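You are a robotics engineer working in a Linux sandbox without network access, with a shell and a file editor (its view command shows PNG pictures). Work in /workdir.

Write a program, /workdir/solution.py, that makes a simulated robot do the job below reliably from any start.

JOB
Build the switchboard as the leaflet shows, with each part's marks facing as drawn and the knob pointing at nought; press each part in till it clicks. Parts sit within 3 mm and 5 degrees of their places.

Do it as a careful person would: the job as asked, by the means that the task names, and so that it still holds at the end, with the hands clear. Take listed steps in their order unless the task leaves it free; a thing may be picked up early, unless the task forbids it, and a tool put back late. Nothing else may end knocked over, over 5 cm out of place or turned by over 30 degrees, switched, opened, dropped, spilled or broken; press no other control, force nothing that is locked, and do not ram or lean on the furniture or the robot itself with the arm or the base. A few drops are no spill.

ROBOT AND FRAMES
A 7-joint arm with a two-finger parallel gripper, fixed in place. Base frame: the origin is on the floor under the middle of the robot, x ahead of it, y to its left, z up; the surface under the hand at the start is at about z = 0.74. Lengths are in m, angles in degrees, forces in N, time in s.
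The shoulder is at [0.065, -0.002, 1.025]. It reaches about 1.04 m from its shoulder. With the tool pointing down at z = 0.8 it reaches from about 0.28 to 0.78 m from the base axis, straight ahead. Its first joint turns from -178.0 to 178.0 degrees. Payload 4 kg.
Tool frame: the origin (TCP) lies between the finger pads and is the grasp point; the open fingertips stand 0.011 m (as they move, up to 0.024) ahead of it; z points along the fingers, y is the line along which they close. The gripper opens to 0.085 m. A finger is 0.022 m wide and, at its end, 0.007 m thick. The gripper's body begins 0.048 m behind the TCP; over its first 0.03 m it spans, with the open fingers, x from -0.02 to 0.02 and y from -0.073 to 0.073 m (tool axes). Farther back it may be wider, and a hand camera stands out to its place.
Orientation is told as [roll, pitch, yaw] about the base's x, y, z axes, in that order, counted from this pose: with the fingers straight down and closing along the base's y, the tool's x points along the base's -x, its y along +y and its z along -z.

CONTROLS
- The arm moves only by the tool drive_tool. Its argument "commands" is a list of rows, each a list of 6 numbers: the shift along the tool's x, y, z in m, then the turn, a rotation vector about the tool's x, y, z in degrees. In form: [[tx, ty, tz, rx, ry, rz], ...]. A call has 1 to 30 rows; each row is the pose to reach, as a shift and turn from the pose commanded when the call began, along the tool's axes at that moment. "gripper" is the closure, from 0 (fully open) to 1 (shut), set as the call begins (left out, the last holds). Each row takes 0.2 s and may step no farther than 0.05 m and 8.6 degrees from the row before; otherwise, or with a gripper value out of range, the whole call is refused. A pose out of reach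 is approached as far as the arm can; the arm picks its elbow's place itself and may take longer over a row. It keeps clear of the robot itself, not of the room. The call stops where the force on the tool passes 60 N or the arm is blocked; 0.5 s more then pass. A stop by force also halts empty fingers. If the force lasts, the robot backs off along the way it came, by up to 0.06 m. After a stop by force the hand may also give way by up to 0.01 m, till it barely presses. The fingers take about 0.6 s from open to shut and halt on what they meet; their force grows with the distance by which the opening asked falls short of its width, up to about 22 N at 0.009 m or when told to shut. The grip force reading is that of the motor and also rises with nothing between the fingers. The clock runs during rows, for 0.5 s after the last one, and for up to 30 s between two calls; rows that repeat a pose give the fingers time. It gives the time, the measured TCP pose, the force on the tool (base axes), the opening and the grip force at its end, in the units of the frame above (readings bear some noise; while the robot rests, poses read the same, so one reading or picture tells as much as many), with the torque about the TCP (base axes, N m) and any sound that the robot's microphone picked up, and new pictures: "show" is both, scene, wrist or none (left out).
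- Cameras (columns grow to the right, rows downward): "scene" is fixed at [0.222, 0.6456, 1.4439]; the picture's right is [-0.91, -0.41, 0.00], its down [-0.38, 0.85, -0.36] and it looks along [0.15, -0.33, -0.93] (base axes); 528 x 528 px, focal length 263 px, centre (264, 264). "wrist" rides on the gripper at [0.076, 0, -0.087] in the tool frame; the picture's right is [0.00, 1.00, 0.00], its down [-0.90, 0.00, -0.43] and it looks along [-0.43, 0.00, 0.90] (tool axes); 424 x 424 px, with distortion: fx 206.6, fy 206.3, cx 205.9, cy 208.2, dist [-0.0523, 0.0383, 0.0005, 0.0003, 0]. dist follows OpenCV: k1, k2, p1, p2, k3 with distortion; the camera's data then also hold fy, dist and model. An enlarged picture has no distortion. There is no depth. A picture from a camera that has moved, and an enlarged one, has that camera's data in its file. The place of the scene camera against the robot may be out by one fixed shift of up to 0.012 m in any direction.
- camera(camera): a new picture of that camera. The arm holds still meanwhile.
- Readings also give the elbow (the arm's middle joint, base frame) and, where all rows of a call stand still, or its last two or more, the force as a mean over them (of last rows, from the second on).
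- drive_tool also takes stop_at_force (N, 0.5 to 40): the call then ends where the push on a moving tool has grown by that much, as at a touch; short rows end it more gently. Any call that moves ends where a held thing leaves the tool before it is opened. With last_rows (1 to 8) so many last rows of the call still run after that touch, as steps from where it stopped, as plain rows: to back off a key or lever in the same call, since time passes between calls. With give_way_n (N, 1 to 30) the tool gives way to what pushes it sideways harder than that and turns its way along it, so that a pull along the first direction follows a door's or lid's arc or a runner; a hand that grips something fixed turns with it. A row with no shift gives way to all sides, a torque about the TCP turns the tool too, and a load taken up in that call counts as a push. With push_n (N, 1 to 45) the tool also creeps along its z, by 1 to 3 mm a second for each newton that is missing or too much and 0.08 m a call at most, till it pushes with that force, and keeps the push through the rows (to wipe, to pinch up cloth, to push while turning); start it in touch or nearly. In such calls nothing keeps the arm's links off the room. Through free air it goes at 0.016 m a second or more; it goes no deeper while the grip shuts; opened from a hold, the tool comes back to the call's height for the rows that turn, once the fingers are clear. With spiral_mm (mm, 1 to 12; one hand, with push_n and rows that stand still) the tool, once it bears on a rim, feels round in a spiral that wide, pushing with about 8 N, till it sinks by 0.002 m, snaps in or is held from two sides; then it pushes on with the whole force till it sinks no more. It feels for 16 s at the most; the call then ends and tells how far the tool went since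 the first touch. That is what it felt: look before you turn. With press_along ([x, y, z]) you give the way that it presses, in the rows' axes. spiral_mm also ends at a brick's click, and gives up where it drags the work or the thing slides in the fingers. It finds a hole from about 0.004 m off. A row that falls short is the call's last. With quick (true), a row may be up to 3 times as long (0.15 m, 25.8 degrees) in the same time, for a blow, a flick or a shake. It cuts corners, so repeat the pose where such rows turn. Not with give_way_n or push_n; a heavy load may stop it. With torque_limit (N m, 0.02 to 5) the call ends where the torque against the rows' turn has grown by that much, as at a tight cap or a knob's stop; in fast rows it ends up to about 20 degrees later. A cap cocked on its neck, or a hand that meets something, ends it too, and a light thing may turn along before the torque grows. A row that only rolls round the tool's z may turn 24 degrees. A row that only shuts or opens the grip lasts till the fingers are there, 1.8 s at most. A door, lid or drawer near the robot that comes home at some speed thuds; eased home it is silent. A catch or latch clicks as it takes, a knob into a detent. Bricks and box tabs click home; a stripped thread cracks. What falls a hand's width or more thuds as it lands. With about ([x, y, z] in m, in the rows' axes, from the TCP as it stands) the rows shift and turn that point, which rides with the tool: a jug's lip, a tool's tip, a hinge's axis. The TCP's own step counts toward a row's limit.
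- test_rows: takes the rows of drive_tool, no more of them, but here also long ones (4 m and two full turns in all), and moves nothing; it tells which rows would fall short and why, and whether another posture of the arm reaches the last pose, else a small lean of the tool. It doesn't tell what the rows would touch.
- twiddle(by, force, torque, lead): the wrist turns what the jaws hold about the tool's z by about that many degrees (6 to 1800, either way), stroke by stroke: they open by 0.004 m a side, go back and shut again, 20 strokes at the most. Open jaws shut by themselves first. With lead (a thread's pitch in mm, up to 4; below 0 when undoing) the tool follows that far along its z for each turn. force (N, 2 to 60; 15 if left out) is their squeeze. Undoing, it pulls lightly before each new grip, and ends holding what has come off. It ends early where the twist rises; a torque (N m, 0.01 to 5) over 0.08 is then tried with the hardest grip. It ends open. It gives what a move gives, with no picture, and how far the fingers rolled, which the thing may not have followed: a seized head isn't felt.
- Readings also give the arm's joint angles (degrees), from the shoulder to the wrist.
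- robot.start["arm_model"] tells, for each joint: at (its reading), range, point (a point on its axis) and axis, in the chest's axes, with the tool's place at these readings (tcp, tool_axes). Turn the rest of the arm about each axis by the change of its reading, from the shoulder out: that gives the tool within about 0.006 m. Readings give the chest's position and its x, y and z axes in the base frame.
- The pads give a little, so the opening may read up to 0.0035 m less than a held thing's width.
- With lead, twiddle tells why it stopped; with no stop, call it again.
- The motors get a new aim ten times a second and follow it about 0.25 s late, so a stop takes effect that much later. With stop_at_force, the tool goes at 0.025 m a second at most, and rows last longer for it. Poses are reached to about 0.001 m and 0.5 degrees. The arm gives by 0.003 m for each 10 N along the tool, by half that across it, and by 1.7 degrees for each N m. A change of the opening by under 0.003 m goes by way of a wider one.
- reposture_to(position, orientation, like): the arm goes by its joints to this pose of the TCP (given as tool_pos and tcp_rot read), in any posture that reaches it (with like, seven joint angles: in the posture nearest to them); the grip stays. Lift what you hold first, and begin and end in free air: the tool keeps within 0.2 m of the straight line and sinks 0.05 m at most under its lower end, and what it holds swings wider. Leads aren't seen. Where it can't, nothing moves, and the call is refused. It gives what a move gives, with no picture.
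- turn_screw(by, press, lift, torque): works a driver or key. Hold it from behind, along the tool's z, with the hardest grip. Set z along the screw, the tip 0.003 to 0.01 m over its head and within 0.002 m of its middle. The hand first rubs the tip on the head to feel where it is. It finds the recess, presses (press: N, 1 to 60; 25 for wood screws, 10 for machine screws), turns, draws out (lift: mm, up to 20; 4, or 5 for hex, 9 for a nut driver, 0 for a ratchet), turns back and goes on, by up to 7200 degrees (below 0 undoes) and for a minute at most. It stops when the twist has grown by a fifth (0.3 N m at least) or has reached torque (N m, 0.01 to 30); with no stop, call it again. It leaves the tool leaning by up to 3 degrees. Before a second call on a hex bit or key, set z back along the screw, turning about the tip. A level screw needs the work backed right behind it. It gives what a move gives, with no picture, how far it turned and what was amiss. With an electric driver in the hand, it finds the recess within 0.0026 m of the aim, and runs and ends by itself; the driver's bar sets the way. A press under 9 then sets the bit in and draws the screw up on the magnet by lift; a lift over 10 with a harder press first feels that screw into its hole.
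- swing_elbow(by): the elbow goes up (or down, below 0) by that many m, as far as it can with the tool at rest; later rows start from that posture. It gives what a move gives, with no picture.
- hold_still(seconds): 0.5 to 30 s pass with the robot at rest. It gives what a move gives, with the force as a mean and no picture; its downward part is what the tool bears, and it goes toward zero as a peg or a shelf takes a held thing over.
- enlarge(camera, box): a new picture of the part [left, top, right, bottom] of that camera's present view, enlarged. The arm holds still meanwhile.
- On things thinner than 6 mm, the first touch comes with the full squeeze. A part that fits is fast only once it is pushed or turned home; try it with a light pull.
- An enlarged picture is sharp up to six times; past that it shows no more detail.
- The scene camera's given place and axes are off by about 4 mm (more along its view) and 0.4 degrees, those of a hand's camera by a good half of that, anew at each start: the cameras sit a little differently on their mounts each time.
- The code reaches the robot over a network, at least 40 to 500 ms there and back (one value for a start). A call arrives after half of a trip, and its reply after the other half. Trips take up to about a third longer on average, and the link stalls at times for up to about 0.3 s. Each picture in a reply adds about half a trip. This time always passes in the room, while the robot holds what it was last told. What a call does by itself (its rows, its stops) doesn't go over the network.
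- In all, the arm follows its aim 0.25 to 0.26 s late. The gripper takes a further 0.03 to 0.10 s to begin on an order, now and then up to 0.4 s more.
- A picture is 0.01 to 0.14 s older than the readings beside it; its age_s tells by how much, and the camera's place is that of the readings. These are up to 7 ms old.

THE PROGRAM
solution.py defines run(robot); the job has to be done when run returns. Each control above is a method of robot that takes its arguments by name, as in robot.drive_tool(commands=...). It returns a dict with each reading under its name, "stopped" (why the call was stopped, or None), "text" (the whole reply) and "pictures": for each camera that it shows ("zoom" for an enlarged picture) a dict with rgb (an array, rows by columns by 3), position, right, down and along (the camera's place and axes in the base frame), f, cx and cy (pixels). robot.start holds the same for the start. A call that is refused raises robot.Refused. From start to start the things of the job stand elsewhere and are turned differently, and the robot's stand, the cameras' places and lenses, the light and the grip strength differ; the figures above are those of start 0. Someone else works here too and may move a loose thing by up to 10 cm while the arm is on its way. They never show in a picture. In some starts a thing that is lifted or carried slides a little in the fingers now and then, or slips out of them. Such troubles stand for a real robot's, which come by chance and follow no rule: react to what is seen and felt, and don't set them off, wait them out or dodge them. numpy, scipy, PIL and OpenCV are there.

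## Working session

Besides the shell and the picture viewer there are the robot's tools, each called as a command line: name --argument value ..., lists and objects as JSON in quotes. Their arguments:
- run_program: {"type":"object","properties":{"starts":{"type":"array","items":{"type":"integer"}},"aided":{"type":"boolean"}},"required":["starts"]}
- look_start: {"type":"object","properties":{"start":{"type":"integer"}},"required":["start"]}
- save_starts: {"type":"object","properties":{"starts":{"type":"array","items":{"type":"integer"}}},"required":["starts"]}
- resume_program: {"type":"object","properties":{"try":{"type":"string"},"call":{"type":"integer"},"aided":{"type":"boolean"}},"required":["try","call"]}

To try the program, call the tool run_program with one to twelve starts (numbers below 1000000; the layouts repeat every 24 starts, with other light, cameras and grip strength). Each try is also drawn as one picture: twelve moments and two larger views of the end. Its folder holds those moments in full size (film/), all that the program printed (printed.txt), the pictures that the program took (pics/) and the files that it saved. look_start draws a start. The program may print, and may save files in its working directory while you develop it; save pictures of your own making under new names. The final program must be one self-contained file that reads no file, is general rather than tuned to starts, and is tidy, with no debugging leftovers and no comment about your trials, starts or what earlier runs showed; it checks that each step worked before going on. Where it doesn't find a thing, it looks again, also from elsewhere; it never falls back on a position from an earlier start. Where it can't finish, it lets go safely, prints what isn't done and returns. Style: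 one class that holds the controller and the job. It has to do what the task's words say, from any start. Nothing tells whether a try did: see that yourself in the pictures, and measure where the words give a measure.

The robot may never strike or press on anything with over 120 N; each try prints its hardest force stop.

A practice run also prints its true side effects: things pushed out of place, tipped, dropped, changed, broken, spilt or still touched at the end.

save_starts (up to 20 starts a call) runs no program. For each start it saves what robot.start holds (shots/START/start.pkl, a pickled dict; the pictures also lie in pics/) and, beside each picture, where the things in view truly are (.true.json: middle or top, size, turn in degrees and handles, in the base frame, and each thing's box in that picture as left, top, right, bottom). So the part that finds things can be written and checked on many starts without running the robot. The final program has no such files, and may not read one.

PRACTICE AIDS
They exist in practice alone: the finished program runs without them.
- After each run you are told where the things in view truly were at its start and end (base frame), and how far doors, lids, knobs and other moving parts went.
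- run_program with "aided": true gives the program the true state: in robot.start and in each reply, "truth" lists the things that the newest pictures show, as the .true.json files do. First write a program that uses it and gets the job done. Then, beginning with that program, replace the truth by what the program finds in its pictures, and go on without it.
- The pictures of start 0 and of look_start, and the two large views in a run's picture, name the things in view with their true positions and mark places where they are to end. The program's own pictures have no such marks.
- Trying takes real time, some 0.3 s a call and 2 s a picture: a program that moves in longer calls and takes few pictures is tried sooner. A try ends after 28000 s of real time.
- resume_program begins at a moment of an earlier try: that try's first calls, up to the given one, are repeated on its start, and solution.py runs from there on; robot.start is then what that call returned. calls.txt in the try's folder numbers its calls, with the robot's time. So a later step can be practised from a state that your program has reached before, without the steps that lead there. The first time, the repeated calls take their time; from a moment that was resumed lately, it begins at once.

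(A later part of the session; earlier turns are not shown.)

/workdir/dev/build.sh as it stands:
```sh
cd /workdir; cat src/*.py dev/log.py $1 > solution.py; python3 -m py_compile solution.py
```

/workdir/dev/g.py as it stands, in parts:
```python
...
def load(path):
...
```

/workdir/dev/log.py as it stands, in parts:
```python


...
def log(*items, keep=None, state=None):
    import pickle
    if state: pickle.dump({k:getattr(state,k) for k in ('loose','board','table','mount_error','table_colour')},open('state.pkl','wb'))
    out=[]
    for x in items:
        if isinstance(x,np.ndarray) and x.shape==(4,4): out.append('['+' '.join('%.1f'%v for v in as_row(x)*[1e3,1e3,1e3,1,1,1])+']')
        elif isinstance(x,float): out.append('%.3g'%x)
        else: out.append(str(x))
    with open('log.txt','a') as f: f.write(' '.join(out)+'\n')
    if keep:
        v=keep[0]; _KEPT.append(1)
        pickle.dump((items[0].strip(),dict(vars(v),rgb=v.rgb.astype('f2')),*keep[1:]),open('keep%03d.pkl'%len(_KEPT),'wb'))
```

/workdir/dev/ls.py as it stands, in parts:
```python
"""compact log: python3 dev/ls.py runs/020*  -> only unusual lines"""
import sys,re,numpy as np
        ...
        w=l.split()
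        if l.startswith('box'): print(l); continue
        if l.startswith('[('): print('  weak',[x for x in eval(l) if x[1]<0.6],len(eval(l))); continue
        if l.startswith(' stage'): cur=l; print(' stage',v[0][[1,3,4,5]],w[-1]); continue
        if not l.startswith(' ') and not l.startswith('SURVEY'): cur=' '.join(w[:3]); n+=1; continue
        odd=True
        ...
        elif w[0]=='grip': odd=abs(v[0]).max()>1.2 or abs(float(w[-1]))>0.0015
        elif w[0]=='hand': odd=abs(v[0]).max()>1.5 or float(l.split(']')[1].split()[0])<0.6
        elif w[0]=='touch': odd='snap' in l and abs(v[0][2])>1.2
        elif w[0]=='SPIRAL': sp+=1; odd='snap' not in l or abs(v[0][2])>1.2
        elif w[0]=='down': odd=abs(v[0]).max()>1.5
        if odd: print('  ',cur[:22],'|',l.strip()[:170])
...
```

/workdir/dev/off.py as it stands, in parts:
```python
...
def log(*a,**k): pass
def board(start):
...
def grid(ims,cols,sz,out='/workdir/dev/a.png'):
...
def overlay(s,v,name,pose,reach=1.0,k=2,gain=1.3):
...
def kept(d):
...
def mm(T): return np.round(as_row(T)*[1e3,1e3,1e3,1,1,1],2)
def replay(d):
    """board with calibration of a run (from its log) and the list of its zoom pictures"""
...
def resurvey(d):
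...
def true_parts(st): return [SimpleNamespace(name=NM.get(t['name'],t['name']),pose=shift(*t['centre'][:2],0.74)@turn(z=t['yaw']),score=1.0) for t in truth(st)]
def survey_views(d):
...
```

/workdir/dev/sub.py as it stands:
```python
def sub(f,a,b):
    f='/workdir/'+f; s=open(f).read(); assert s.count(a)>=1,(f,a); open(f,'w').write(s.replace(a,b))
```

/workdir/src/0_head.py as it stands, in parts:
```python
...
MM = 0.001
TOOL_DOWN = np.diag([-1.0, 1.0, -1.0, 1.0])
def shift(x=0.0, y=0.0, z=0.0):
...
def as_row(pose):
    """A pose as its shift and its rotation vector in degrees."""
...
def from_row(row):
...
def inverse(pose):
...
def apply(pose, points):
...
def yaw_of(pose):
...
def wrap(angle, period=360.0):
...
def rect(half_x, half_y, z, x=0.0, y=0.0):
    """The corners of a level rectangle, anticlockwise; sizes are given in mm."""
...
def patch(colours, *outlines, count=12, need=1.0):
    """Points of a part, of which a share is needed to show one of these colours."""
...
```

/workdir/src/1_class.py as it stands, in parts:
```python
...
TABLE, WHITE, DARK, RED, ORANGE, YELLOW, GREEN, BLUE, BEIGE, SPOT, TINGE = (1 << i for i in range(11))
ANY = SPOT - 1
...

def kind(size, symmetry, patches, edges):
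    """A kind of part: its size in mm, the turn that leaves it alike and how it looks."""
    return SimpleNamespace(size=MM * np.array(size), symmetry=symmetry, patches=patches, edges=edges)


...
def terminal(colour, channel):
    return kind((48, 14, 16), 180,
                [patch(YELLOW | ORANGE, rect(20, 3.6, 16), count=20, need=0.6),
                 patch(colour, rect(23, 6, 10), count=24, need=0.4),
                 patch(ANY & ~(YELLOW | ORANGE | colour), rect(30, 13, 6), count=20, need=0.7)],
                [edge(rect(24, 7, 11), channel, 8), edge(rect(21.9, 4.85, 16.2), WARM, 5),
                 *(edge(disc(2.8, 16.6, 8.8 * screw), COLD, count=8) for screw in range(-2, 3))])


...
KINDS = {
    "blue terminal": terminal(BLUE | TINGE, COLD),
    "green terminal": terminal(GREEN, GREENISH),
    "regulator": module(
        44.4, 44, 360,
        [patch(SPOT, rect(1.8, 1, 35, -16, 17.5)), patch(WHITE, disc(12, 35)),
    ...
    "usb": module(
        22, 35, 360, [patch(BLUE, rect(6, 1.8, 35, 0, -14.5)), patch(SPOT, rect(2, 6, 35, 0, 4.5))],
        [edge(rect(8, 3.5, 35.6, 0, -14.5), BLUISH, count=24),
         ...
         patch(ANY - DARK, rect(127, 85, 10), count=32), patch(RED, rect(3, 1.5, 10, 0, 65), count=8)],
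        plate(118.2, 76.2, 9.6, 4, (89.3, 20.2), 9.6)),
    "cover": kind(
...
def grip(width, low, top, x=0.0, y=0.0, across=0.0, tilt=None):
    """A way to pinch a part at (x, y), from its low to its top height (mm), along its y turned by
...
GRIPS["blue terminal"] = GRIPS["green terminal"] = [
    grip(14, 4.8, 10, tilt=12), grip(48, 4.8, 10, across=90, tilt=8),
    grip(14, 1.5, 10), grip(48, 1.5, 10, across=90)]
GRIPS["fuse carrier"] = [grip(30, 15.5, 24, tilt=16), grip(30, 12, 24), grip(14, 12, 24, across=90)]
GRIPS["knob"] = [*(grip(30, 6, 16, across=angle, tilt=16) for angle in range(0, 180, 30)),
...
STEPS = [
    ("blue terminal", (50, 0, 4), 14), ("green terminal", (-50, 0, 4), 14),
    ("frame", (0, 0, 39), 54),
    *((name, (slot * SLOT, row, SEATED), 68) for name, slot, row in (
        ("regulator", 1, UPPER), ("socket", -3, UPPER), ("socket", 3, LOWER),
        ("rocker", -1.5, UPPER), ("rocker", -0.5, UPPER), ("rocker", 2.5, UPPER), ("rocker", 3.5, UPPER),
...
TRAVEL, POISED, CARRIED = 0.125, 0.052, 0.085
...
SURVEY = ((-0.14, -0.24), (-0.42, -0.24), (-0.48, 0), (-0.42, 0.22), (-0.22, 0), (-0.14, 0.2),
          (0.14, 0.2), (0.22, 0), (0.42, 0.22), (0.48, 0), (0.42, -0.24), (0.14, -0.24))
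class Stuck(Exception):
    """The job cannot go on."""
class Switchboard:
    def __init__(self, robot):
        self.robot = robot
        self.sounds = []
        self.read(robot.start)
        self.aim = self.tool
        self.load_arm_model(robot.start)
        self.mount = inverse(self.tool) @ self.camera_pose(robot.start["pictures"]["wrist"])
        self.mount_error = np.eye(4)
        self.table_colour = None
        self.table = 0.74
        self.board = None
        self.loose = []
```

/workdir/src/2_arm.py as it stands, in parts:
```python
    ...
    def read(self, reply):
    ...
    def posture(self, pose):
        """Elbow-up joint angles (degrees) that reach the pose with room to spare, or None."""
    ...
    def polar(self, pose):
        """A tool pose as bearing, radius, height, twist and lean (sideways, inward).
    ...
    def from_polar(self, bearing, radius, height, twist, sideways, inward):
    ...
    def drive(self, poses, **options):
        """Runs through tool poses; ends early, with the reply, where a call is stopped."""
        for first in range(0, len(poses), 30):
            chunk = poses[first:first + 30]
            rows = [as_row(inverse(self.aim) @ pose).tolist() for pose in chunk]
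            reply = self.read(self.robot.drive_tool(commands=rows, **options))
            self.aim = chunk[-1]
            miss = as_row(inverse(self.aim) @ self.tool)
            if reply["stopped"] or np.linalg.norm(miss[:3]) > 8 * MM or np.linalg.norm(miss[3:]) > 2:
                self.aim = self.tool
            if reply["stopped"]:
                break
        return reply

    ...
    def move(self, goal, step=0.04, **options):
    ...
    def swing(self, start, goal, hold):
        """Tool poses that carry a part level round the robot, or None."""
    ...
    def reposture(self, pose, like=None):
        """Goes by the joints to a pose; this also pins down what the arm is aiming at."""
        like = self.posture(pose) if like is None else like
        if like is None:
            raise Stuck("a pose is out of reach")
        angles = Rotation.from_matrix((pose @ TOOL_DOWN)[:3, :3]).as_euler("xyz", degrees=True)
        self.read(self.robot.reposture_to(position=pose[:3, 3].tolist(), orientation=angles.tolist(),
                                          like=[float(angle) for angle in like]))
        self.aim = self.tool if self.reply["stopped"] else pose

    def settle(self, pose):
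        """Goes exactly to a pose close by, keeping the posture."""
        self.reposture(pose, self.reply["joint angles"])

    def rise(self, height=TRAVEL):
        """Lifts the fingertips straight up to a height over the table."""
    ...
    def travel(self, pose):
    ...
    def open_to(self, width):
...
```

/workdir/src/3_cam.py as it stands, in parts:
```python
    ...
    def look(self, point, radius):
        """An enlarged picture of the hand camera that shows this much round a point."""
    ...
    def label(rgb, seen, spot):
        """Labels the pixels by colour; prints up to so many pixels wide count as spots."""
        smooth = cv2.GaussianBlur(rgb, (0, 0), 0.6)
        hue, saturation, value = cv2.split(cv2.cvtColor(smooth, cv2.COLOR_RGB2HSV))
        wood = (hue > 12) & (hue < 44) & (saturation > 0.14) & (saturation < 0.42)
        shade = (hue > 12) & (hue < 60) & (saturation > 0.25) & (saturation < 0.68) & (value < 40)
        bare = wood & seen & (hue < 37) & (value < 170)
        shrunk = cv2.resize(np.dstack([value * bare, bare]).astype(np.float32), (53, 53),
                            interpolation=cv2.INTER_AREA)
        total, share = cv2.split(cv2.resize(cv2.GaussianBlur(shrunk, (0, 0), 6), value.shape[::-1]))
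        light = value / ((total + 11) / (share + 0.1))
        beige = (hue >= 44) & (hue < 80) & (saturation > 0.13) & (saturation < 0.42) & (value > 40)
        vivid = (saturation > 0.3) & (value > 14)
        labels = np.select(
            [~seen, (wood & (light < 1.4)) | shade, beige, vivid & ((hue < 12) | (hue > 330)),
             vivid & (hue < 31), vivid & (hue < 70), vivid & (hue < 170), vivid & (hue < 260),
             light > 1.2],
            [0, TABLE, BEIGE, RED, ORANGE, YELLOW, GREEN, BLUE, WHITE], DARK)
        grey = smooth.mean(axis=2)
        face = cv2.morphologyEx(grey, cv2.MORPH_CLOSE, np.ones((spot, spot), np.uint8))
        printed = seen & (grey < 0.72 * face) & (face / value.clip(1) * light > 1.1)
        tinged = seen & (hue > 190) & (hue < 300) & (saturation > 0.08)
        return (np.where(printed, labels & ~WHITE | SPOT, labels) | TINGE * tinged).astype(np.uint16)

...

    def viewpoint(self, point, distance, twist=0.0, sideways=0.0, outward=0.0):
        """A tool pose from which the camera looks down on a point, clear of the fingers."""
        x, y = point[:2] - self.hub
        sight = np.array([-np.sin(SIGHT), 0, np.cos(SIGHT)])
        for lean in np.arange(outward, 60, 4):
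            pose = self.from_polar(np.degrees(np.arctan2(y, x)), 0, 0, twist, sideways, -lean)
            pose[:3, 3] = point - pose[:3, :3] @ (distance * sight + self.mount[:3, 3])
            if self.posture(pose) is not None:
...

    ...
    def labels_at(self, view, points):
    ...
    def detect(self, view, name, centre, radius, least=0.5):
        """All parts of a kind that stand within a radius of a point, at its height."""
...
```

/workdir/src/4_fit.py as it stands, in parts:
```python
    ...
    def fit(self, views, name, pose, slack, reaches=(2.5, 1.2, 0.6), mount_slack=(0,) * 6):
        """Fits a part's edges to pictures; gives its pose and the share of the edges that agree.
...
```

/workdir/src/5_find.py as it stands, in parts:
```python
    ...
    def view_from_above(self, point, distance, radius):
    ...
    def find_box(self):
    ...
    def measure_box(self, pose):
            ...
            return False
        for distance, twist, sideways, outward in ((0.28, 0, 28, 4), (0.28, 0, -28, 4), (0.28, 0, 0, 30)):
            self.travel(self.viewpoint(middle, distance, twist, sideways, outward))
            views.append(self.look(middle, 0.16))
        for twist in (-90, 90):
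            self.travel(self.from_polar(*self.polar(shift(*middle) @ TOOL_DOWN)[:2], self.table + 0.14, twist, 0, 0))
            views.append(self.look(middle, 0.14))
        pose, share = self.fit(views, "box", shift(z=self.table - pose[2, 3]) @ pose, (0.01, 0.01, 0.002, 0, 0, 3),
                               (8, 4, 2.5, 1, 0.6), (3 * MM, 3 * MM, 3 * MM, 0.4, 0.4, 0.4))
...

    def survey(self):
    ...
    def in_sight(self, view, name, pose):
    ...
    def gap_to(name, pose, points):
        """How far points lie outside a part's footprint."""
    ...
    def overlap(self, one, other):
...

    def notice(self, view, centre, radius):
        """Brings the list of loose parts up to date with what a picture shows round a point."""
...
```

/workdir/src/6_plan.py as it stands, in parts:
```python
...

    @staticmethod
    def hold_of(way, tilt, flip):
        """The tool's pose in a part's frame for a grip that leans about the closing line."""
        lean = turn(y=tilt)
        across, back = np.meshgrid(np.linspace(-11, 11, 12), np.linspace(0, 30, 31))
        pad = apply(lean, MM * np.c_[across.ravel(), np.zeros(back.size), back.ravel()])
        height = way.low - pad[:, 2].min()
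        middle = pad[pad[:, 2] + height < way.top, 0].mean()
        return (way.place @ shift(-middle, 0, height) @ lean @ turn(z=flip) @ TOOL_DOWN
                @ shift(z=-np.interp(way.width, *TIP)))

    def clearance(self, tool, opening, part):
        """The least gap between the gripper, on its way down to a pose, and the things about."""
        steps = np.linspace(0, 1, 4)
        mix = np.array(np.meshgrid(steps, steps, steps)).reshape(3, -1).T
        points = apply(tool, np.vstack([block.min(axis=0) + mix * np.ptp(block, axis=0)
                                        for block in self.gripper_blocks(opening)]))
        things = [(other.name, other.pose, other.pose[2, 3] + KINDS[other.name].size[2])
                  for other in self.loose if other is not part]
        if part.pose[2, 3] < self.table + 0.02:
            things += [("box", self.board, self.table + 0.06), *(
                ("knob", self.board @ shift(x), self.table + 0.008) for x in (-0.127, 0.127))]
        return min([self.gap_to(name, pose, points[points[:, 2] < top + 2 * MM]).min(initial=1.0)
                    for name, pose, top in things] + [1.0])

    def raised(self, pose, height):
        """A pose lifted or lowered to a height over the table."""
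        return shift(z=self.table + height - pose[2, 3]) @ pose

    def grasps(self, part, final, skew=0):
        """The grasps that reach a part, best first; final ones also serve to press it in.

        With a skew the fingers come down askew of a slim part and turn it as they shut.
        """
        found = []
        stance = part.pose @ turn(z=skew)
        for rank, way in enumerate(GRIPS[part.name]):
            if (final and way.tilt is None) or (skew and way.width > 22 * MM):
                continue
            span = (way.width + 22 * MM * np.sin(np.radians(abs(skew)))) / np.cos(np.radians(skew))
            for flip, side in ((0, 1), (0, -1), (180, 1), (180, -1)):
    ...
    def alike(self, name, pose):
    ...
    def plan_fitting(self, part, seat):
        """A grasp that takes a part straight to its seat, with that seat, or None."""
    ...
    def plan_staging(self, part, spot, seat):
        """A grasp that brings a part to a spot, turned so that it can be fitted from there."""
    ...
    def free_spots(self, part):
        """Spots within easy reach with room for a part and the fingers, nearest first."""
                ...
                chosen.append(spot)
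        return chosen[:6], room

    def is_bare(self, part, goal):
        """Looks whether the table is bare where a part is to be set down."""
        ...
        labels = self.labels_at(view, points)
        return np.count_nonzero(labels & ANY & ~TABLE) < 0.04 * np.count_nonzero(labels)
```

View /workdir/dev/a.png

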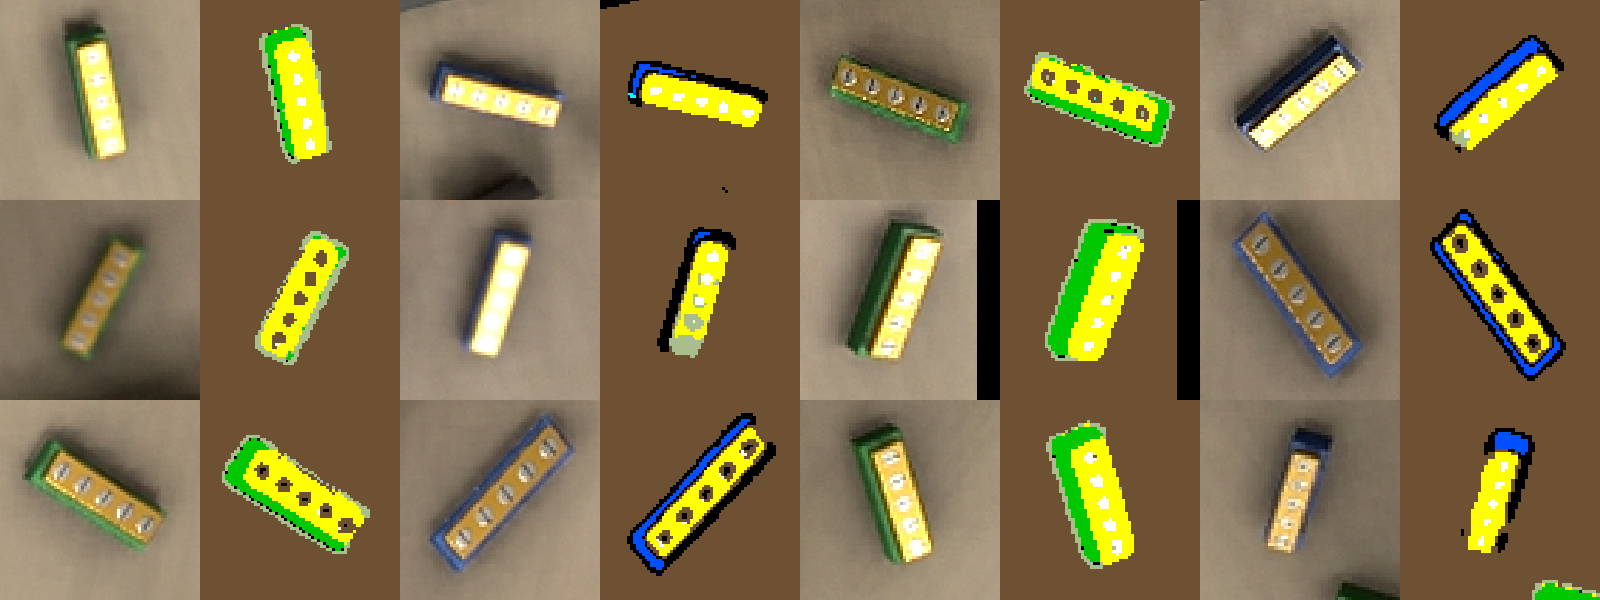

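```bash
cd /workdir
cat > dev/t10.py <<'E'
exec(open('dev/off.py').read())
from multiprocessing import Pool
def job(d):
    st=int(d.split('start')[-1]); s,V=survey_views(d); T=true_parts(st); R=[]
    for i,(v,P) in enumerate(V):
        for n in KINDS.keys()-{'box'}:
            for sc,p in s.detect(v,n,P,0.22,0.5):
                if s.in_sight(v,n,p) and s.gap_to('box',s.board,p[:3,3])>0:
                    q,sh=s.fit([v],n,p,(.003,.003,0,0,0,5),(4,2.5,1.2,.6))
                    m=[t for t in T if s.gap_to(t.name,t.pose,q[:3,3])<0.003]; loc=apply(inverse(s.board),q[:3,3])
                    tag='free'
                    if m: tag='true' if m[0].name==n and np.linalg.norm(m[0].pose[:2,3]-q[:2,3])<0.008 and abs(wrap(yaw_of(q)-yaw_of(m[0].pose),KINDS[n].symmetry))<12 else 'on '+m[0].name
                    R.append((st,i,n,tag,sc,float(sh),loc[0],loc[1]))
    return R
if __name__=='__main__':
    ds=[d for d in sorted(glob.glob(sys.argv[1])) if glob.glob(d+'/log.txt')]
    R=sum(Pool(2).map(job,ds),[]); pickle.dump(R,open('dev/R.pkl','wb'))
E
time python3 dev/t10.py 'runs/02[01]_*'; cat > dev/t.py <<'E'
import pickle,numpy as np
R=pickle.load(open('dev/R.pkl','rb'))
for n in sorted({r[2] for r in R}):
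    T=np.array([r[4:6] for r in R if r[2]==n and r[3]=='true']).reshape(-1,2)
    best={}
    for r in R:
        if r[2]==n and r[3]=='true': k=(r[0],round(r[6]/.03),round(r[7]/.03)); best[k]=max(best.get(k,(0,0)),r[4:6],key=lambda x:x[0]*x[1])
    print(n,len(T),'worst best:',[tuple(np.round(x,2).tolist()) for x in sorted(best.values(),key=lambda x:x[0]*x[1])[:3]])
    for tag in ('on','free'):
        F=sorted([r for r in R if r[2]==n and r[3].startswith(tag) and not (tag=='free' and n in('cover','knob','fuse carrier') and r[4]*r[5]>.7)],key=lambda r:-r[4]*r[5])
        if F: print('    ',tag,len(F),['%d %s %.2f %.2f (%.2f %.2f)'%(r[0],r[3][3:9],*r[4:]) for r in F[:4]])
E
python3 dev/t.py; cat runs/021_start51/calls.txt
```

```text
bell push 21 worst best: [(1.0, 0.73), (0.98, 0.78), (1.0, 0.8)]
blue terminal 34 worst best: [(0.71, 0.33), (0.95, 0.5), (0.91, 0.52)]
     on 74 ['32 blue t 0.82 0.57 (0.11 0.14)', '28 blue t 0.85 0.54 (-0.37 -0.01)', '29 blue t 0.85 0.54 (0.05 -0.19)', '30 blue t 0.83 0.54 (0.23 -0.11)']
cover 0 worst best: []
     on 17 ['26 frame 0.68 0.38 (-0.29 0.14)', '32 frame 0.94 0.25 (-0.26 0.12)', '37 frame 0.70 0.31 (-0.35 0.12)', '35 frame 1.00 0.20 (-0.31 0.14)']
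     free 2 ['37 e 0.59 0.98 (0.39 0.12)', '28 e 0.56 0.64 (0.23 0.14)']
frame 21 worst best: [(1.0, 0.56), (1.0, 0.61), (1.0, 0.65)]
fuse carrier 0 worst best: []
     free 118 ['32 e 0.98 0.67 (0.08 -0.19)', '32 e 0.97 0.67 (0.08 -0.19)', '26 e 1.00 0.64 (-0.01 0.20)', '32 e 1.00 0.64 (0.08 -0.19)']
fuse module 21 worst best: [(1.0, 0.76), (1.0, 0.77), (1.0, 0.77)]
     on 70 ['25 usb 0.87 0.70 (0.21 -0.18)', '28 usb 0.90 0.67 (0.15 -0.18)', '24 usb 0.87 0.67 (0.32 -0.19)', '33 usb 0.87 0.67 (0.09 0.13)']
     free 98 ['30 e 0.56 0.60 (0.18 0.26)', '29 e 0.69 0.47 (0.02 0.28)', '30 e 0.59 0.54 (0.20 0.26)', '28 e 0.59 0.52 (0.19 0.26)']
green terminal 31 worst best: [(0.86, 0.44), (0.9, 0.5), (0.89, 0.53)]
     on 67 ['28 green  0.85 0.58 (-0.03 -0.14)', '25 green  0.87 0.56 (0.29 -0.10)', '25 green  0.82 0.59 (0.29 -0.10)', '27 green  0.83 0.56 (0.04 0.13)']
     free 2 ['25 e 0.50 0.25 (0.31 -0.11)', '33 e 0.51 0.20 (0.34 -0.20)']
indicator 21 worst best: [(1.0, 0.55), (1.0, 0.68), (1.0, 0.84)]
knob 0 worst best: []
     on 10 ['30 regula 0.70 0.35 (-0.04 -0.16)', '28 rocker 0.70 0.31 (-0.22 -0.27)', '26 fuse m 0.57 0.35 (-0.05 -0.18)', '27 rocker 0.58 0.31 (-0.27 -0.05)']
     free 349 ['33 e 0.86 0.81 (0.24 -0.21)', '37 e 0.87 0.77 (0.34 -0.14)', '31 e 0.71 0.92 (0.12 -0.14)', '35 e 1.00 0.63 (0.20 -0.06)']
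regulator 23 worst best: [(1.0, 0.74), (1.0, 0.75), (1.0, 0.77)]
     free 125 ['35 e 0.80 0.48 (0.04 0.29)', '32 e 0.91 0.42 (-0.07 0.28)', '24 e 0.86 0.42 (-0.03 0.28)', '31 e 0.91 0.39 (-0.25 0.27)']
rocker 98 worst best: [(0.97, 0.72), (1.0, 0.74), (1.0, 0.76)]
     on 214 ['25 usb 0.77 0.84 (0.21 -0.18)', '30 usb 0.81 0.78 (0.01 -0.17)', '28 usb 0.82 0.71 (0.05 -0.13)', '29 usb 0.75 0.76 (0.24 -0.18)']
     free 236 ['30 e 0.93 0.58 (-0.09 0.30)', '29 e 0.80 0.51 (-0.08 0.28)', '27 e 0.79 0.49 (0.07 0.28)', '29 e 0.91 0.42 (0.05 0.28)']
socket 42 worst best: [(1.0, 0.61), (1.0, 0.76), (1.0, 0.76)]
     free 20 ['33 e 0.66 0.40 (-0.01 0.28)', '33 e 0.53 0.40 (0.02 0.27)', '28 e 0.74 0.28 (0.04 0.30)', '33 e 0.66 0.30 (0.16 0.29)']
usb 46 worst best: [(0.93, 0.78), (1.0, 0.79), (1.0, 0.83)]
1 3.6 s drive_tool
real	4m15.584s
user	8m3.703s
sys	0m5.653s
```

```bash
cd /workdir && cat > dev/t.py <<'E'
exec(open('dev/off.py').read())
ims=[]
s,_=replay('runs/021_start33'); K=kept('runs/021_start33'); H=[k for k in K if k[0]=='hand']
pick=[H[2],[k for k in H if k[2]=='rocker'][-1],[k for k in H if k[2]=='rocker'][0]]
s2,_=replay('runs/021_start35'); H=[k for k in kept('runs/021_start35') if k[0]=='hand']
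pick+=[[k for k in H if k[2]==n][0] for n in ('rocker','usb','indicator','fuse carrier','bell push')]
for tag,v,name,pose in pick: ims.append(overlay(s,v,name,pose,k=2,gain=1.2))
grid(ims,4,450)
E
python3 dev/t.py
```

```text
(no output)
```

View /workdir/dev/a.png

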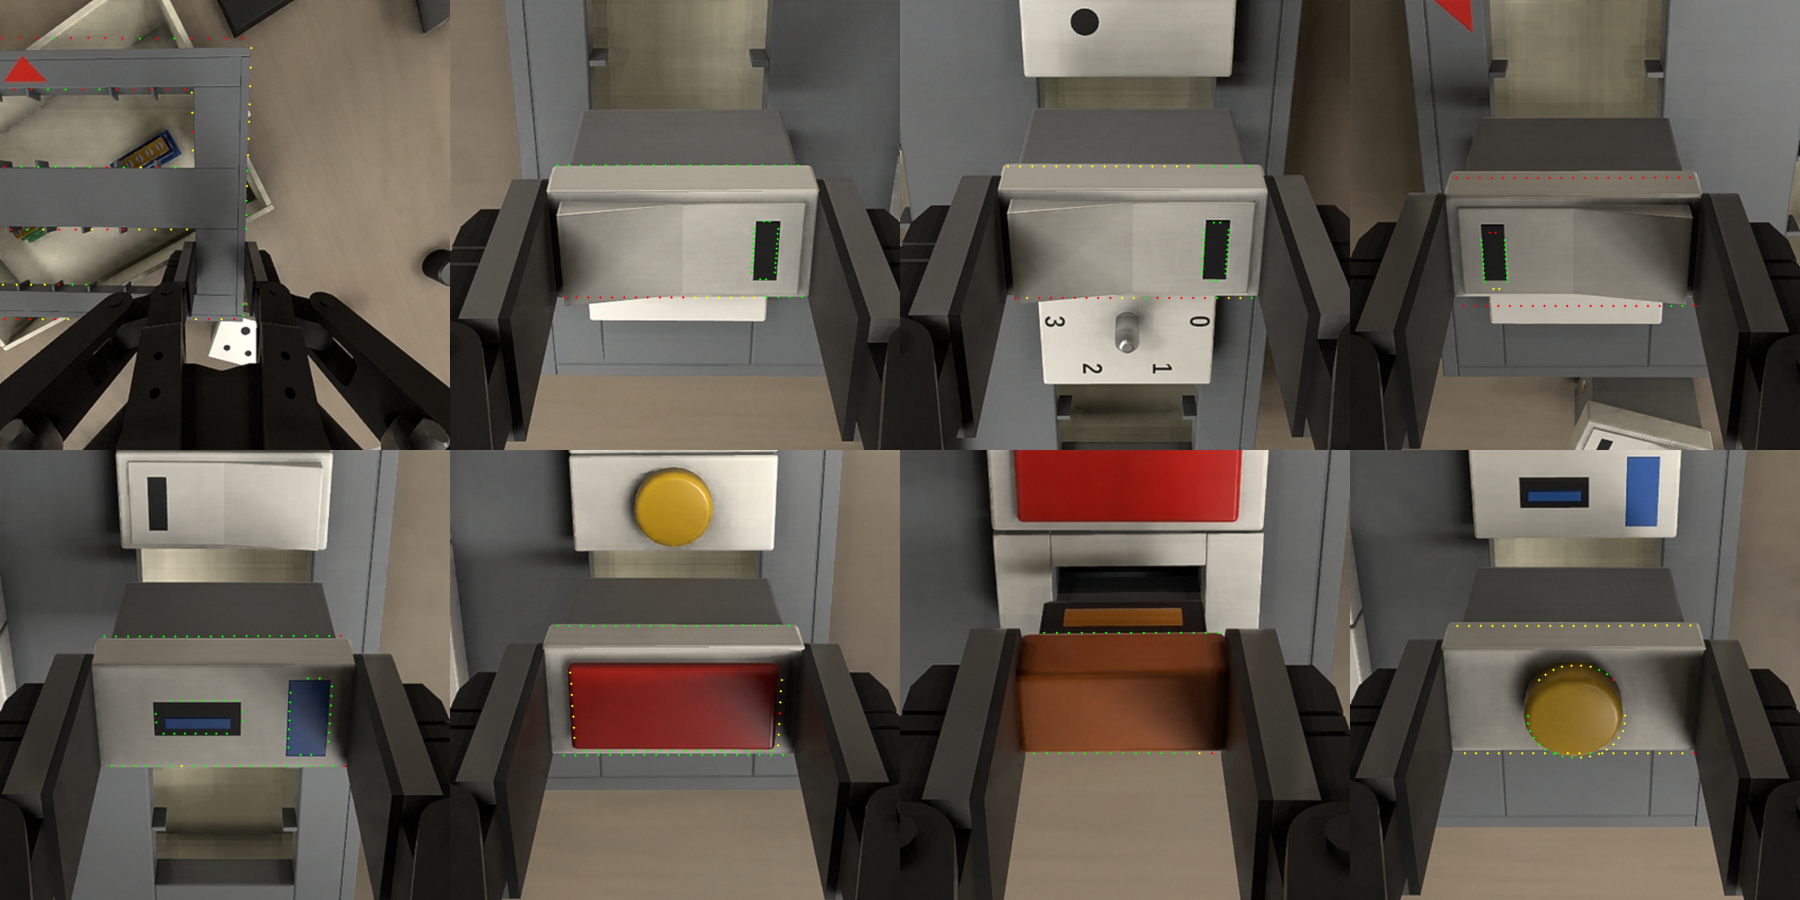

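```bash
cd /workdir && cat > src/7_job.py <<'E'

    # ------------------------------------------------------------------ handling parts

    def close_look(self, name, pose):
        size = KINDS[name].size
        return self.look(apply(pose, [0, 0, 0.7 * size[2]]), np.hypot(*size[:2]) / 2 + 0.015)

    def hover(self, part, grasp):
        """Goes over a part and looks whether it and its neighbours still stand as planned for."""
        planned = part.pose
        self.travel(self.raised(planned, TRAVEL - grasp.way.low) @ grasp.skew @ grasp.hold)
        self.open_to(grasp.opening)
        radius = 0.08 + KINDS[part.name].size[0] / 2
        self.notice(self.look(planned[:3, 3], radius), self.raised(planned, 0)[:3, 3], radius)
        return (any(other is part for other in self.loose) and self.is_near(part.pose, planned, 8 * MM, 10)
                and self.clearance(part.pose @ grasp.skew @ grasp.hold, grasp.opening, part) > 0)

    def take(self, part, grasp):
        """Grasps and lifts a part; gives the tool's pose in the part's frame, or None."""
        if not self.hover(part, grasp):
            log("  hover failed")
            return None
        poise = shift(z=max(self.table + POISED - part.pose[2, 3] - grasp.way.low, 0.02))
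        self.settle(poise @ part.pose @ grasp.skew @ grasp.hold)
        view = self.close_look(part.name, part.pose)
        pose, share = self.fit([view], part.name, part.pose, (3 * MM, 3 * MM, 0, 0, 0, 4), (4, 2, 1, 0.6))
        log("  pre", inverse(part.pose) @ pose, share, keep=(view, part.name, pose))
        self.forget(part)
        if share > (0.4 if self.is_near(pose, part.pose, 2 * MM, 3) else 0.7):
            part.pose = pose
            hold = self.pinch(pose @ grasp.skew, grasp)
            if hold is not None:
                self.move(self.raised(pose, CARRIED) @ grasp.skew @ hold, 0.02)
                return hold if self.holds(part.name, hold) else None
        self.look_round(part.name, part.pose[:3, 3])
        return None

    def pinch(self, pose, grasp):
        """Lowers the fingers round a part and shuts them; gives the hold, or None."""
        if self.move(shift(z=3 * MM) @ pose @ grasp.hold, 0.005, stop_at_force=5)["stopped"]:
            log("  blocked")
            return None
        self.settle(pose @ grasp.hold)
        self.drive([self.aim], gripper=1.0)
        log("  grip", inverse(pose) @ self.tool @ inverse(grasp.hold), self.width - grasp.way.width)
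        if abs(self.width - grasp.way.width) > 3 * MM:
            self.open_to(grasp.opening)
            return None
        return grasp.hold @ from_row(as_row(inverse(pose @ grasp.hold) @ self.tool) * [1, 0, 1, 0, 1, 0])

    def holds(self, name, hold):
        """Tells whether the part is still in the fingers; if not, looks where it has fallen."""
        if self.reply["stopped"]:
            self.read(self.robot.hold_still(seconds=0.6))
        if self.width > 6 * MM:
            return True
        log("  LOST", name, self.reply["clock"], inverse(self.board) @ self.tool @ inverse(hold), self.sounds)
        self.look_round(name, (self.tool @ inverse(hold))[:3, 3])
        return False

    def carry(self, name, goal, hold):
        """Carries the part in the hand over a goal; tells whether it is still in the hand."""
        above = self.raised(goal, CARRIED)
        path = self.swing(self.aim @ inverse(hold), above, hold)
        if path is not None:
            self.drive(path)
        if self.width > 6 * MM and not self.reply["stopped"] and not np.allclose(self.aim, above @ hold, atol=1e-4):
            log("  SHORT")
            self.reposture(above @ hold)
        return self.holds(name, hold)

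    def check_hold(self, name, hold):
        """Looks how a part sits in the fingers; gives the hold as it is now, or None if it is askew."""
        pose = self.tool @ inverse(hold)
        view = self.close_look(name, pose)
        _, as_taken = self.fit([view], name, pose, (0.1 * MM, 0.1 * MM, 0.1 * MM, 0, 0, 0.1), (1.2, 0.6))
        now, share = max((self.fit([view], name, shift(z=-sunk * MM) @ pose, (0.5 * MM, 0.5 * MM, 3 * MM, 0.5, 1, 1),
                                   (4, 2, 1, 0.6)) for sunk in (0, 3, 6)), key=lambda fit: fit[1])
        log("  hand", inverse(pose) @ now, share, as_taken, keep=(view, name, pose))
        if share < 0.35:
            return None
        return inverse(now) @ self.tool if share > as_taken + 0.2 else hold

    def press_in(self, name, seat, hold, height):
        """Lowers the part in the hand into its seat; tells whether it clicked in."""
        def clicked():
            log("  touch", inverse(seat) @ self.tool @ inverse(hold), self.sounds)
            return self.sounds[-1:] == ["snap"] and (inverse(seat) @ self.tool @ inverse(hold))[2, 3] < 8 * MM

        self.settle(self.raised(seat, height) @ hold)
        self.sounds.clear()
        now = self.check_hold(name, hold) if self.width > 6 * MM else None
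        if now is None:
            return False
        if now is not hold:
            hold = now
            self.settle(self.raised(seat, height) @ hold)
        for force in (8, 12, 16):
            self.move(shift(z=-6 * MM) @ seat @ hold, 0.004, stop_at_force=force)
            if self.width > 6 * MM and not clicked():
                self.drive([self.aim] * 6, push_n=force + 4, spiral_mm=3)
                log("  SPIRAL")
            if clicked():
                return True
            if self.width < 6 * MM:
                return False
            if (inverse(seat) @ self.tool @ inverse(hold))[2, 3] < 2.5 * MM:
                hold = self.grip_higher(seat, hold)
            else:
                self.move(self.raised(seat, height) @ hold, 0.01)
                self.settle(self.raised(seat, height) @ hold)
        return False

    def grip_higher(self, pose, hold):
        """Takes a new grip on a part that is all but home, in case the fingertips bear on something."""
        log("  HIGHER")
        hold = shift(z=1.2 * MM) @ hold
        self.open_to(self.width + 5 * MM)
        self.settle(pose @ hold)
        self.drive([self.aim], gripper=1.0)
        return hold

    def let_go(self):
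        self.open_to(self.width + 7 * MM)
        self.rise()

    def set_down(self, name, goal, hold):
        """Carries the part in the hand to a place and sets it down gently."""
        self.move(self.raised(self.aim @ inverse(hold), CARRIED) @ hold, 0.01)
        if self.carry(name, goal, hold):
            self.settle(shift(z=0.02) @ goal @ hold)
            self.move(shift(z=-6 * MM) @ goal @ hold, 0.003, stop_at_force=3)
            log("  down", inverse(goal) @ self.tool @ inverse(hold))
            self.let_go()
            self.look_round(name, goal[:3, 3])

    def bring_near(self, part, seat):
        """Moves a part that cannot be fitted from where it stands to a better spot."""
        spots = [apply(self.board, [0, 0, KINDS["box"].size[2]])] if part.name == "frame" else self.free_spots(part)
        for spot in spots:
            plan = self.plan_staging(part, spot, seat)
            if plan and (part.name == "frame" or self.is_bare(part, plan[1])):
                grasp, goal = plan
                log(" stage", self.polar(part.pose @ grasp.skew @ grasp.hold).round(2), part.name, yaw_of(grasp.skew), grasp.way.width)
                hold = self.take(part, grasp)
                if hold is not None:
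                    self.set_down(part.name, goal, hold)
                return
        raise Stuck(f"the {part.name} is out of reach")

    # ------------------------------------------------------------------ the job

    def choose(self, name):
        """The surest loose part of a kind; a doubtful one is looked at again, a missing one sought."""
        for _ in range(3):
            while any(part.name == name for part in self.loose):
                part = max((part for part in self.loose if part.name == name),
                           key=lambda part: min(part.score, 0.7) - 0.1 * self.polar(part.pose @ TOOL_DOWN)[1])
                if part.score > 0.65 or part.confirmed:
                    return part
                log(" DOUBT", name, part.score)
                self.forget(part)
                self.look_round(name, part.pose[:3, 3])
                for other in self.loose:
                    other.confirmed |= other.name == name and self.is_near(other.pose, part.pose, 8 * MM, 360)
            log(" SURVEY", name)
            self.survey()
        raise Stuck(f"the {name} was not found")

    def install(self, name, seat, height):
        for _ in range(10):
            part = self.choose(name)
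            plan = self.plan_fitting(part, seat)
            if plan is None:
                self.bring_near(part, seat)
                continue
            grasp, goal = plan
            log(name, self.reply["clock"], part.score, self.polar(part.pose @ grasp.hold).round(2))
            hold = self.take(part, grasp)
            if hold is None or not self.carry(name, goal, hold):
                continue
            if self.press_in(name, goal, hold, height):
                self.let_go()
                self.fitted.append(SimpleNamespace(name=name, pose=goal))
                return
            if self.holds(name, hold):
                log("  BACK")
                self.set_down(name, part.pose, hold)
        raise Stuck(f"the {name} could not be fitted")

    def build(self):
        self.find_box()
        log("box", self.board, self.mount_error)
        self.survey()
        log([(part.name[:6], round(part.score, 2)) for part in self.loose], state=self)
        for name, place, height in STEPS:
            self.install(name, self.board @ shift(*MM * np.array(place)), height * MM)
        log("DONE", keep=(self.view_from_above(self.board[:3, 3], 0.33, 0.13), "cover", self.board))


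def run(robot):
    try:
        Switchboard(robot).build()
    except Stuck as trouble:
        print(trouble)
E
cat > dev/p.py <<'E'
exec(open('dev/sub.py').read())
s=open('src/5_find.py').read()
a=s.index("    def notice(")
s=s[:a]+'''    @staticmethod
    def is_near(pose, other, distance, angle):
        return np.linalg.norm(pose[:3, 3] - other[:3, 3]) < distance and abs(yaw_of(inverse(pose) @ other)) < angle

    def forget(self, part):
        self.loose = [other for other in self.loose if other is not part]

    def sightings(self, view, names, centre, radius):
        """The parts of these kinds that a picture shows round a point, the surest first."""
        seen = []
        for name in names:
            for score, pose in self.detect(view, name, centre, radius):
                if self.in_sight(view, name, pose):
                    pose, share = self.fit([view], name, pose, (3 * MM, 3 * MM, 0, 0, 0, 5), (4, 2.5, 1.2, 0.6))
                    share = min(share / KINDS[name].crisp, 1.0)
                    seen.append(SimpleNamespace(name=name, pose=pose, score=float(score * share), confirmed=False))
        kept = []
        for part in sorted(seen, key=lambda part: -part.score):
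            if part.score > 0.42 and not any(self.overlap(part, other) for other in kept):
                kept.append(part)
        return kept

    def notice(self, view, centre, radius):
        """Brings the list of loose parts up to date with what a picture shows round a point."""
        for old in self.loose:
            if np.mean(self.labels_at(view, apply(old.pose, KINDS[old.name].patches[0][1])) == TABLE) > 0.5:
                self.forget(old)
        for part in self.sightings(view, self.unfitted(), centre, radius):
            if self.gap_to("box", self.board, part.pose[:3, 3]) > 0:
                self.enter(part)

    def unfitted(self):
        return sorted({name for name, _, _ in STEPS[len(self.fitted):]})

    def enter(self, part):
        """Puts a sighting on the list of loose parts, unless a surer one is known in its place."""
        rivals = [old for old in self.loose if self.overlap(old, part)]
        if all(part.score > old.score * (0.75 if old.name == part.name else 0.95) for old in rivals):
            for old in rivals:
                if old.name == part.name:
                    old.pose = min(self.alike(part.name, part.pose), key=lambda pose: abs(yaw_of(inverse(pose) @ old.pose)))
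                    old.score, part = part.score, old
                self.forget(old)
            self.loose.append(part)

    def look_round(self, name, point):
        """Looks from above at the table round a point, and on the board if that is near."""
        point = np.r_[point[:2], self.table]
        radius = 0.11 + KINDS[name].size[0] / 2
        self.rise()
        self.open_to(0.085)
        view = self.view_from_above(point, 1.2 * radius + 0.15, radius + 0.03)
        if view is None:
            return
        log("  round", keep=(view, name, shift(*point)))
        self.notice(view, point, radius)
        if name == "frame":
            for part in self.sightings(view, [name], point + [0, 0, KINDS["box"].size[2]], radius):
                self.enter(part)
'''
s=s.replace('''        for distance, twist, sideways, outward in ((0.28, 0, 28, 4), (0.28, 0, -28, 4), (0.28, 0, 0, 30)):
            self.travel(self.viewpoint(middle, distance, twist, sideways, outward))
            views.append(self.look(middle, 0.16))
        for twist in (-90, 90):
            self.travel(self.from_polar(*self.polar(shift(*middle) @ TOOL_DOWN)[:2], self.table + 0.14, twist, 0, 0))
            views.append(self.look(middle, 0.14))
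''','''        above = self.polar(shift(*middle) @ TOOL_DOWN)[:2]
        for tool in (*(self.viewpoint(middle, 0.28, *lean) for lean in ((28, 4), (-28, 4), (0, 30))),
                     *(self.from_polar(*above, self.table + 0.14, twist, 0, 0) for twist in (-90, 90))):
            if tool is not None and self.posture(tool) is not None:
                self.travel(tool)
                views.append(self.look(middle, 0.16))
''')
open('src/5_find.py','w').write(s)
sub('src/3_cam.py',"def viewpoint(self, point, distance, twist=0.0, sideways=0.0, outward=0.0):","def viewpoint(self, point, distance, sideways=0.0, outward=0.0):")
sub('src/3_cam.py',"0, 0, twist, sideways, -lean)","0, 0, 0, sideways, -lean)")
sub('src/3_cam.py',"printed = seen & (grey","printed = seen & (labels != BLUE) & (grey")
sub('src/1_class.py',"patch(SPOT, rect(2, 6, 35, 0, 4.5))","patch(SPOT | BLUE, rect(2, 6, 35, 0, 4.5))")
sub('src/1_class.py','''def kind(size, symmetry, patches, edges):
    """A kind of part: its size in mm, the turn that leaves it alike and how it looks."""
    return SimpleNamespace(size=MM * np.array(size), symmetry=symmetry, patches=patches, edges=edges)''','''def kind(size, symmetry, patches, edges, crisp=1.0):
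    """A kind of part: its size in mm, the turn that leaves it alike, how it looks and the share of
    its edges that can be made out from afar."""
    return SimpleNamespace(size=MM * np.array(size), symmetry=symmetry, patches=patches, edges=edges, crisp=crisp)''')
sub('src/1_class.py',"COLD, count=8) for screw in range(-2, 3))])","COLD, count=8) for screw in range(-2, 3))], 0.7)")
sub('src/1_class.py',"(89.3, 20.2), 9.6))","(89.3, 20.2), 9.6), 0.8)")
sub('src/1_class.py',"grip(14, 4.8, 10, tilt=12), grip(48, 4.8, 10, across=90, tilt=8)","grip(14, 5.8, 10, tilt=8), grip(48, 5.8, 10, across=90, tilt=4)")
sub('src/1_class.py',"grip(30, 15.5, 24, tilt=16)","grip(30, 16, 24, tilt=16)")
sub('src/1_class.py',"        self.loose = []","        self.loose = []\n        self.fitted = []")
sub('src/6_plan.py',"labels & ANY & ~TABLE","labels & ANY - TABLE")
sub('src/6_plan.py',"return chosen[:6], room","return chosen[:6]")
sub('src/2_arm.py','''            if reply["stopped"] or np.linalg.norm(miss[:3]) > 8 * MM or np.linalg.norm(miss[3:]) > 2:
                self.aim = self.tool
            if reply["stopped"]:
                break''','''            if reply["stopped"] or np.linalg.norm(miss[:3]) > 8 * MM or np.linalg.norm(miss[3:]) > 2:
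                if not options: log("  MISS", reply["stopped"], miss.round(3), reply["text"][:200])
                self.aim = self.tool
                break''')
sub('src/2_arm.py','''        self.read(self.robot.reposture_to(position=pose[:3, 3].tolist(), orientation=angles.tolist(),
                                          like=[float(angle) for angle in like]))
        self.aim = self.tool if self.reply["stopped"] else pose
''','''        try:
            self.read(self.robot.reposture_to(position=pose[:3, 3].tolist(), orientation=angles.tolist(),
                                              like=[float(angle) for angle in like]))
            self.aim = self.tool if self.reply["stopped"] else pose
            if self.reply["stopped"]: log("  STOP", self.reply["stopped"])
        except self.robot.Refused as refusal:
            log("  REFUSED", refusal)
            self.move(pose, 0.02)
''')
sub('dev/log.py',"'table_colour')}","'table_colour','mount')}")
E
python3 dev/p.py && sh dev/build.sh && cat > dev/t.py <<'E'
exec(open('dev/off.py').read())
for d in ('runs/021_start33','runs/021_start35','runs/020_start24'):
    s,_=replay(d); out=[]
    def log(*a,**k): out.append('%s %.2f/%.2f'%(mm(a[1]).round(1).tolist(),a[2],a[3]) if abs(mm(a[1])).max()>1.3 or a[2]>a[3]+0.2 or a[2]<.6 else 'ok')
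    for tag,v,name,pose in kept(d):
        if tag=='hand':
            s.mount_error=inverse(v.told)@v.pose; s.close_look=lambda *a:v; s.tool=pose; s.check_hold(name,np.eye(4)); out[-1]=out[-1] if out[-1]=='ok' else '\n   '+name+' '+out[-1]
    print(d,' '.join(out))
E
python3 dev/t.py
```

```text
runs/021_start33 ok ok 
   frame [0.4, -0.4, -6.0, -3.8, -1.9, -0.1] 0.79/0.45 ok ok ok ok ok ok ok ok 
   rocker [-0.1, 0.7, -2.0, 0.2, 2.1, 0.2] 0.77/0.74
runs/021_start35 ok ok ok ok ok ok ok 
   rocker [-0.0, 0.4, -2.5, 0.0, -0.0, -0.0] 0.73/0.69 
   rocker [-2.2, -1.8, 12.1, -0.2, -8.2, -0.3] 0.79/0.74 ok 
   rocker [-0.0, -0.0, -2.0, 0.1, 2.8, -0.4] 0.82/0.68 
   rocker [-0.4, 0.2, -1.9, 0.2, 2.8, -0.4] 0.76/0.71 ok ok ok 
   indicator [-2.8, -0.5, 0.6, -0.0, 4.4, -0.1] 0.99/0.99 
   fuse module [-1.0, -0.8, 1.4, -0.1, -0.3, 0.3] 0.99/0.99 
   fuse carrier [1.2, -0.0, -1.9, -0.1, 0.0, 0.4] 0.97/0.93 ok
runs/020_start24 
   blue terminal [0.4, -0.5, 0.6, -1.5, -0.3, -0.3] 0.88/0.91 ok ok ok ok ok ok ok 
   rocker [1.3, -2.0, 9.9, -0.1, 7.6, 0.2] 0.81/0.77 
   rocker [-2.1, -1.8, 11.8, -0.1, -8.3, 0.0] 0.77/0.77 
   rocker [1.3, -1.7, 8.4, -0.3, 6.2, 0.2] 0.89/0.80 
   rocker [0.7, 0.7, 2.6, -0.9, -0.8, 0.9] 0.96/0.73 ok ok ok ok ok ok ok 
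   indicator [-1.6, 0.2, 0.5, -0.2, 3.2, -0.5] 0.93/0.75 ok 
   fuse carrier [-1.4, -0.0, -2.6, -0.0, -0.0, -0.0] 1.00/1.00 ok ok ok
```

```bash
cd /workdir && cat > dev/p.py <<'E'
exec(open('dev/sub.py').read())
s=open('src/7_job.py').read()
a=s.index("    def check_hold("); b=s.index("    def press_in(")
s=s[:a]+'''    def sits_well(self, name, hold):
        """Looks whether a part sits in the fingers as it was taken; it may have sunk a little."""
        pose = self.tool @ inverse(hold)
        view = self.close_look(name, pose)
        lean = 2 if KINDS[name].size[0] > 0.1 else 0
        now, share = max((self.fit([view], name, shift(z=-sunk * MM) @ pose, (0, MM, 3 * MM, lean, lean, 1),
                                   (4, 2, 1, 0.6)) for sunk in (0, 4)), key=lambda fit: fit[1])
        log("  hand", inverse(pose) @ now, share, keep=(view, name, pose))
        return share > 0.33

'''+s[b:]
s=s.replace('''        now = self.check_hold(name, hold) if self.width > 6 * MM else None
        if now is None:
            return False
        if now is not hold:
            hold = now
            self.settle(self.raised(seat, height) @ hold)
''','''        if self.width < 6 * MM or not self.sits_well(name, hold):
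            return False
''')
open('src/7_job.py','w').write(s)
s=open('dev/ls.py').read()
s=s.replace("odd=abs(v[0]).max()>1.5 or float(l.split(']')[1].split()[0])<0.6","odd=abs(v[0]).max()>2 or float(w[-1])<0.55")
s=s.replace("odd='snap' not in l or abs(v[0][2])>1.2","odd=False").replace("        elif w[0]=='down'","        elif w[0]=='round': odd=False\n        elif w[0]=='down'")
s=s.replace("v[0][[1,3,4,5]],w[-1])","v[0][[1,3,4,5]],' '.join(l.split(']')[1].split()))").replace("if not l.startswith(' ') and not l.startswith('SURVEY'):","if not l.startswith(' ') and not l.startswith('DONE'):")
s=s.replace("if l.startswith('box'): print(l); continue","if l.startswith('box'): print(l.split(']')[0]); continue").replace("if x[1]<0.6]","if x[1]<0.65]")
open('dev/ls.py','w').write(s)
E
python3 dev/p.py && sh dev/build.sh && cat > dev/t.py <<'E'
exec(open('dev/off.py').read())
for d in ('runs/021_start33','runs/021_start35','runs/020_start24'):
    s,_=replay(d); out=[]
    def log(*a,**k): out.append('%.1f/%.2f'%(mm(a[1])[2],a[2]))
    for tag,v,name,pose in kept(d):
        if tag=='hand':
            s.mount_error=inverse(v.told)@v.pose; s.close_look=lambda *a:v; s.tool=pose; s.sits_well(name,np.eye(4))
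    print(d,' '.join(out))
def log(*a,**k): pass
for d in ('runs/021_start30','runs/021_start32','runs/020_start24'):
    s=resurvey(d); print(len(s.loose),[(p.name[:6],round(p.score,2)) for p in s.loose if p.score<0.8])
    s.view_from_above=lambda *a:view(s,d+'/pics/005_zoom.png') if 0 else None
E
python3 dev/t.py
```

```text
runs/021_start33 0.5/0.96 -0.1/0.96 -6.0/0.79 0.6/0.78 0.2/1.00 0.1/0.98 0.9/0.97 -0.8/0.76 -0.9/0.76 0.7/0.92 0.2/0.94 -0.0/0.74
runs/021_start35 0.6/0.95 0.5/0.89 0.6/0.78 0.2/0.80 -0.9/0.96 -0.1/0.97 0.8/0.95 -2.5/0.73 0.5/0.74 1.0/0.82 0.6/0.68 0.2/0.71 0.5/0.96 0.9/0.94 -0.9/0.93 -0.4/0.99 0.0/0.99 -0.2/0.93 0.9/0.92
runs/020_start24 1.6/0.73 0.8/0.92 0.8/0.70 -0.1/0.76 -0.9/0.98 -1.2/0.68 -0.0/1.00 -1.0/0.98 0.2/0.77 -0.1/0.77 0.1/0.80 3.4/0.92 -0.4/0.86 0.8/0.77 0.1/0.82 -0.1/0.94 -0.1/0.96 0.2/0.83 0.5/0.80 0.3/0.77 0.2/0.92 -0.8/1.00 0.3/0.93 0.0/0.62 0.7/0.88
20 [('rocker', 0.79), ('rocker', 0.71), ('regula', 0.79), ('rocker', 0.76), ('rocker', 0.54), ('knob', 0.61), ('socket', 0.73)]
19 [('usb', 0.79), ('rocker', 0.7), ('bell p', 0.62), ('knob', 0.57), ('socket', 0.63), ('fuse c', 0.64)]
19 [('green ', 0.71), ('rocker', 0.79), ('rocker', 0.78), ('rocker', 0.76), ('blue t', 0.66)]
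```

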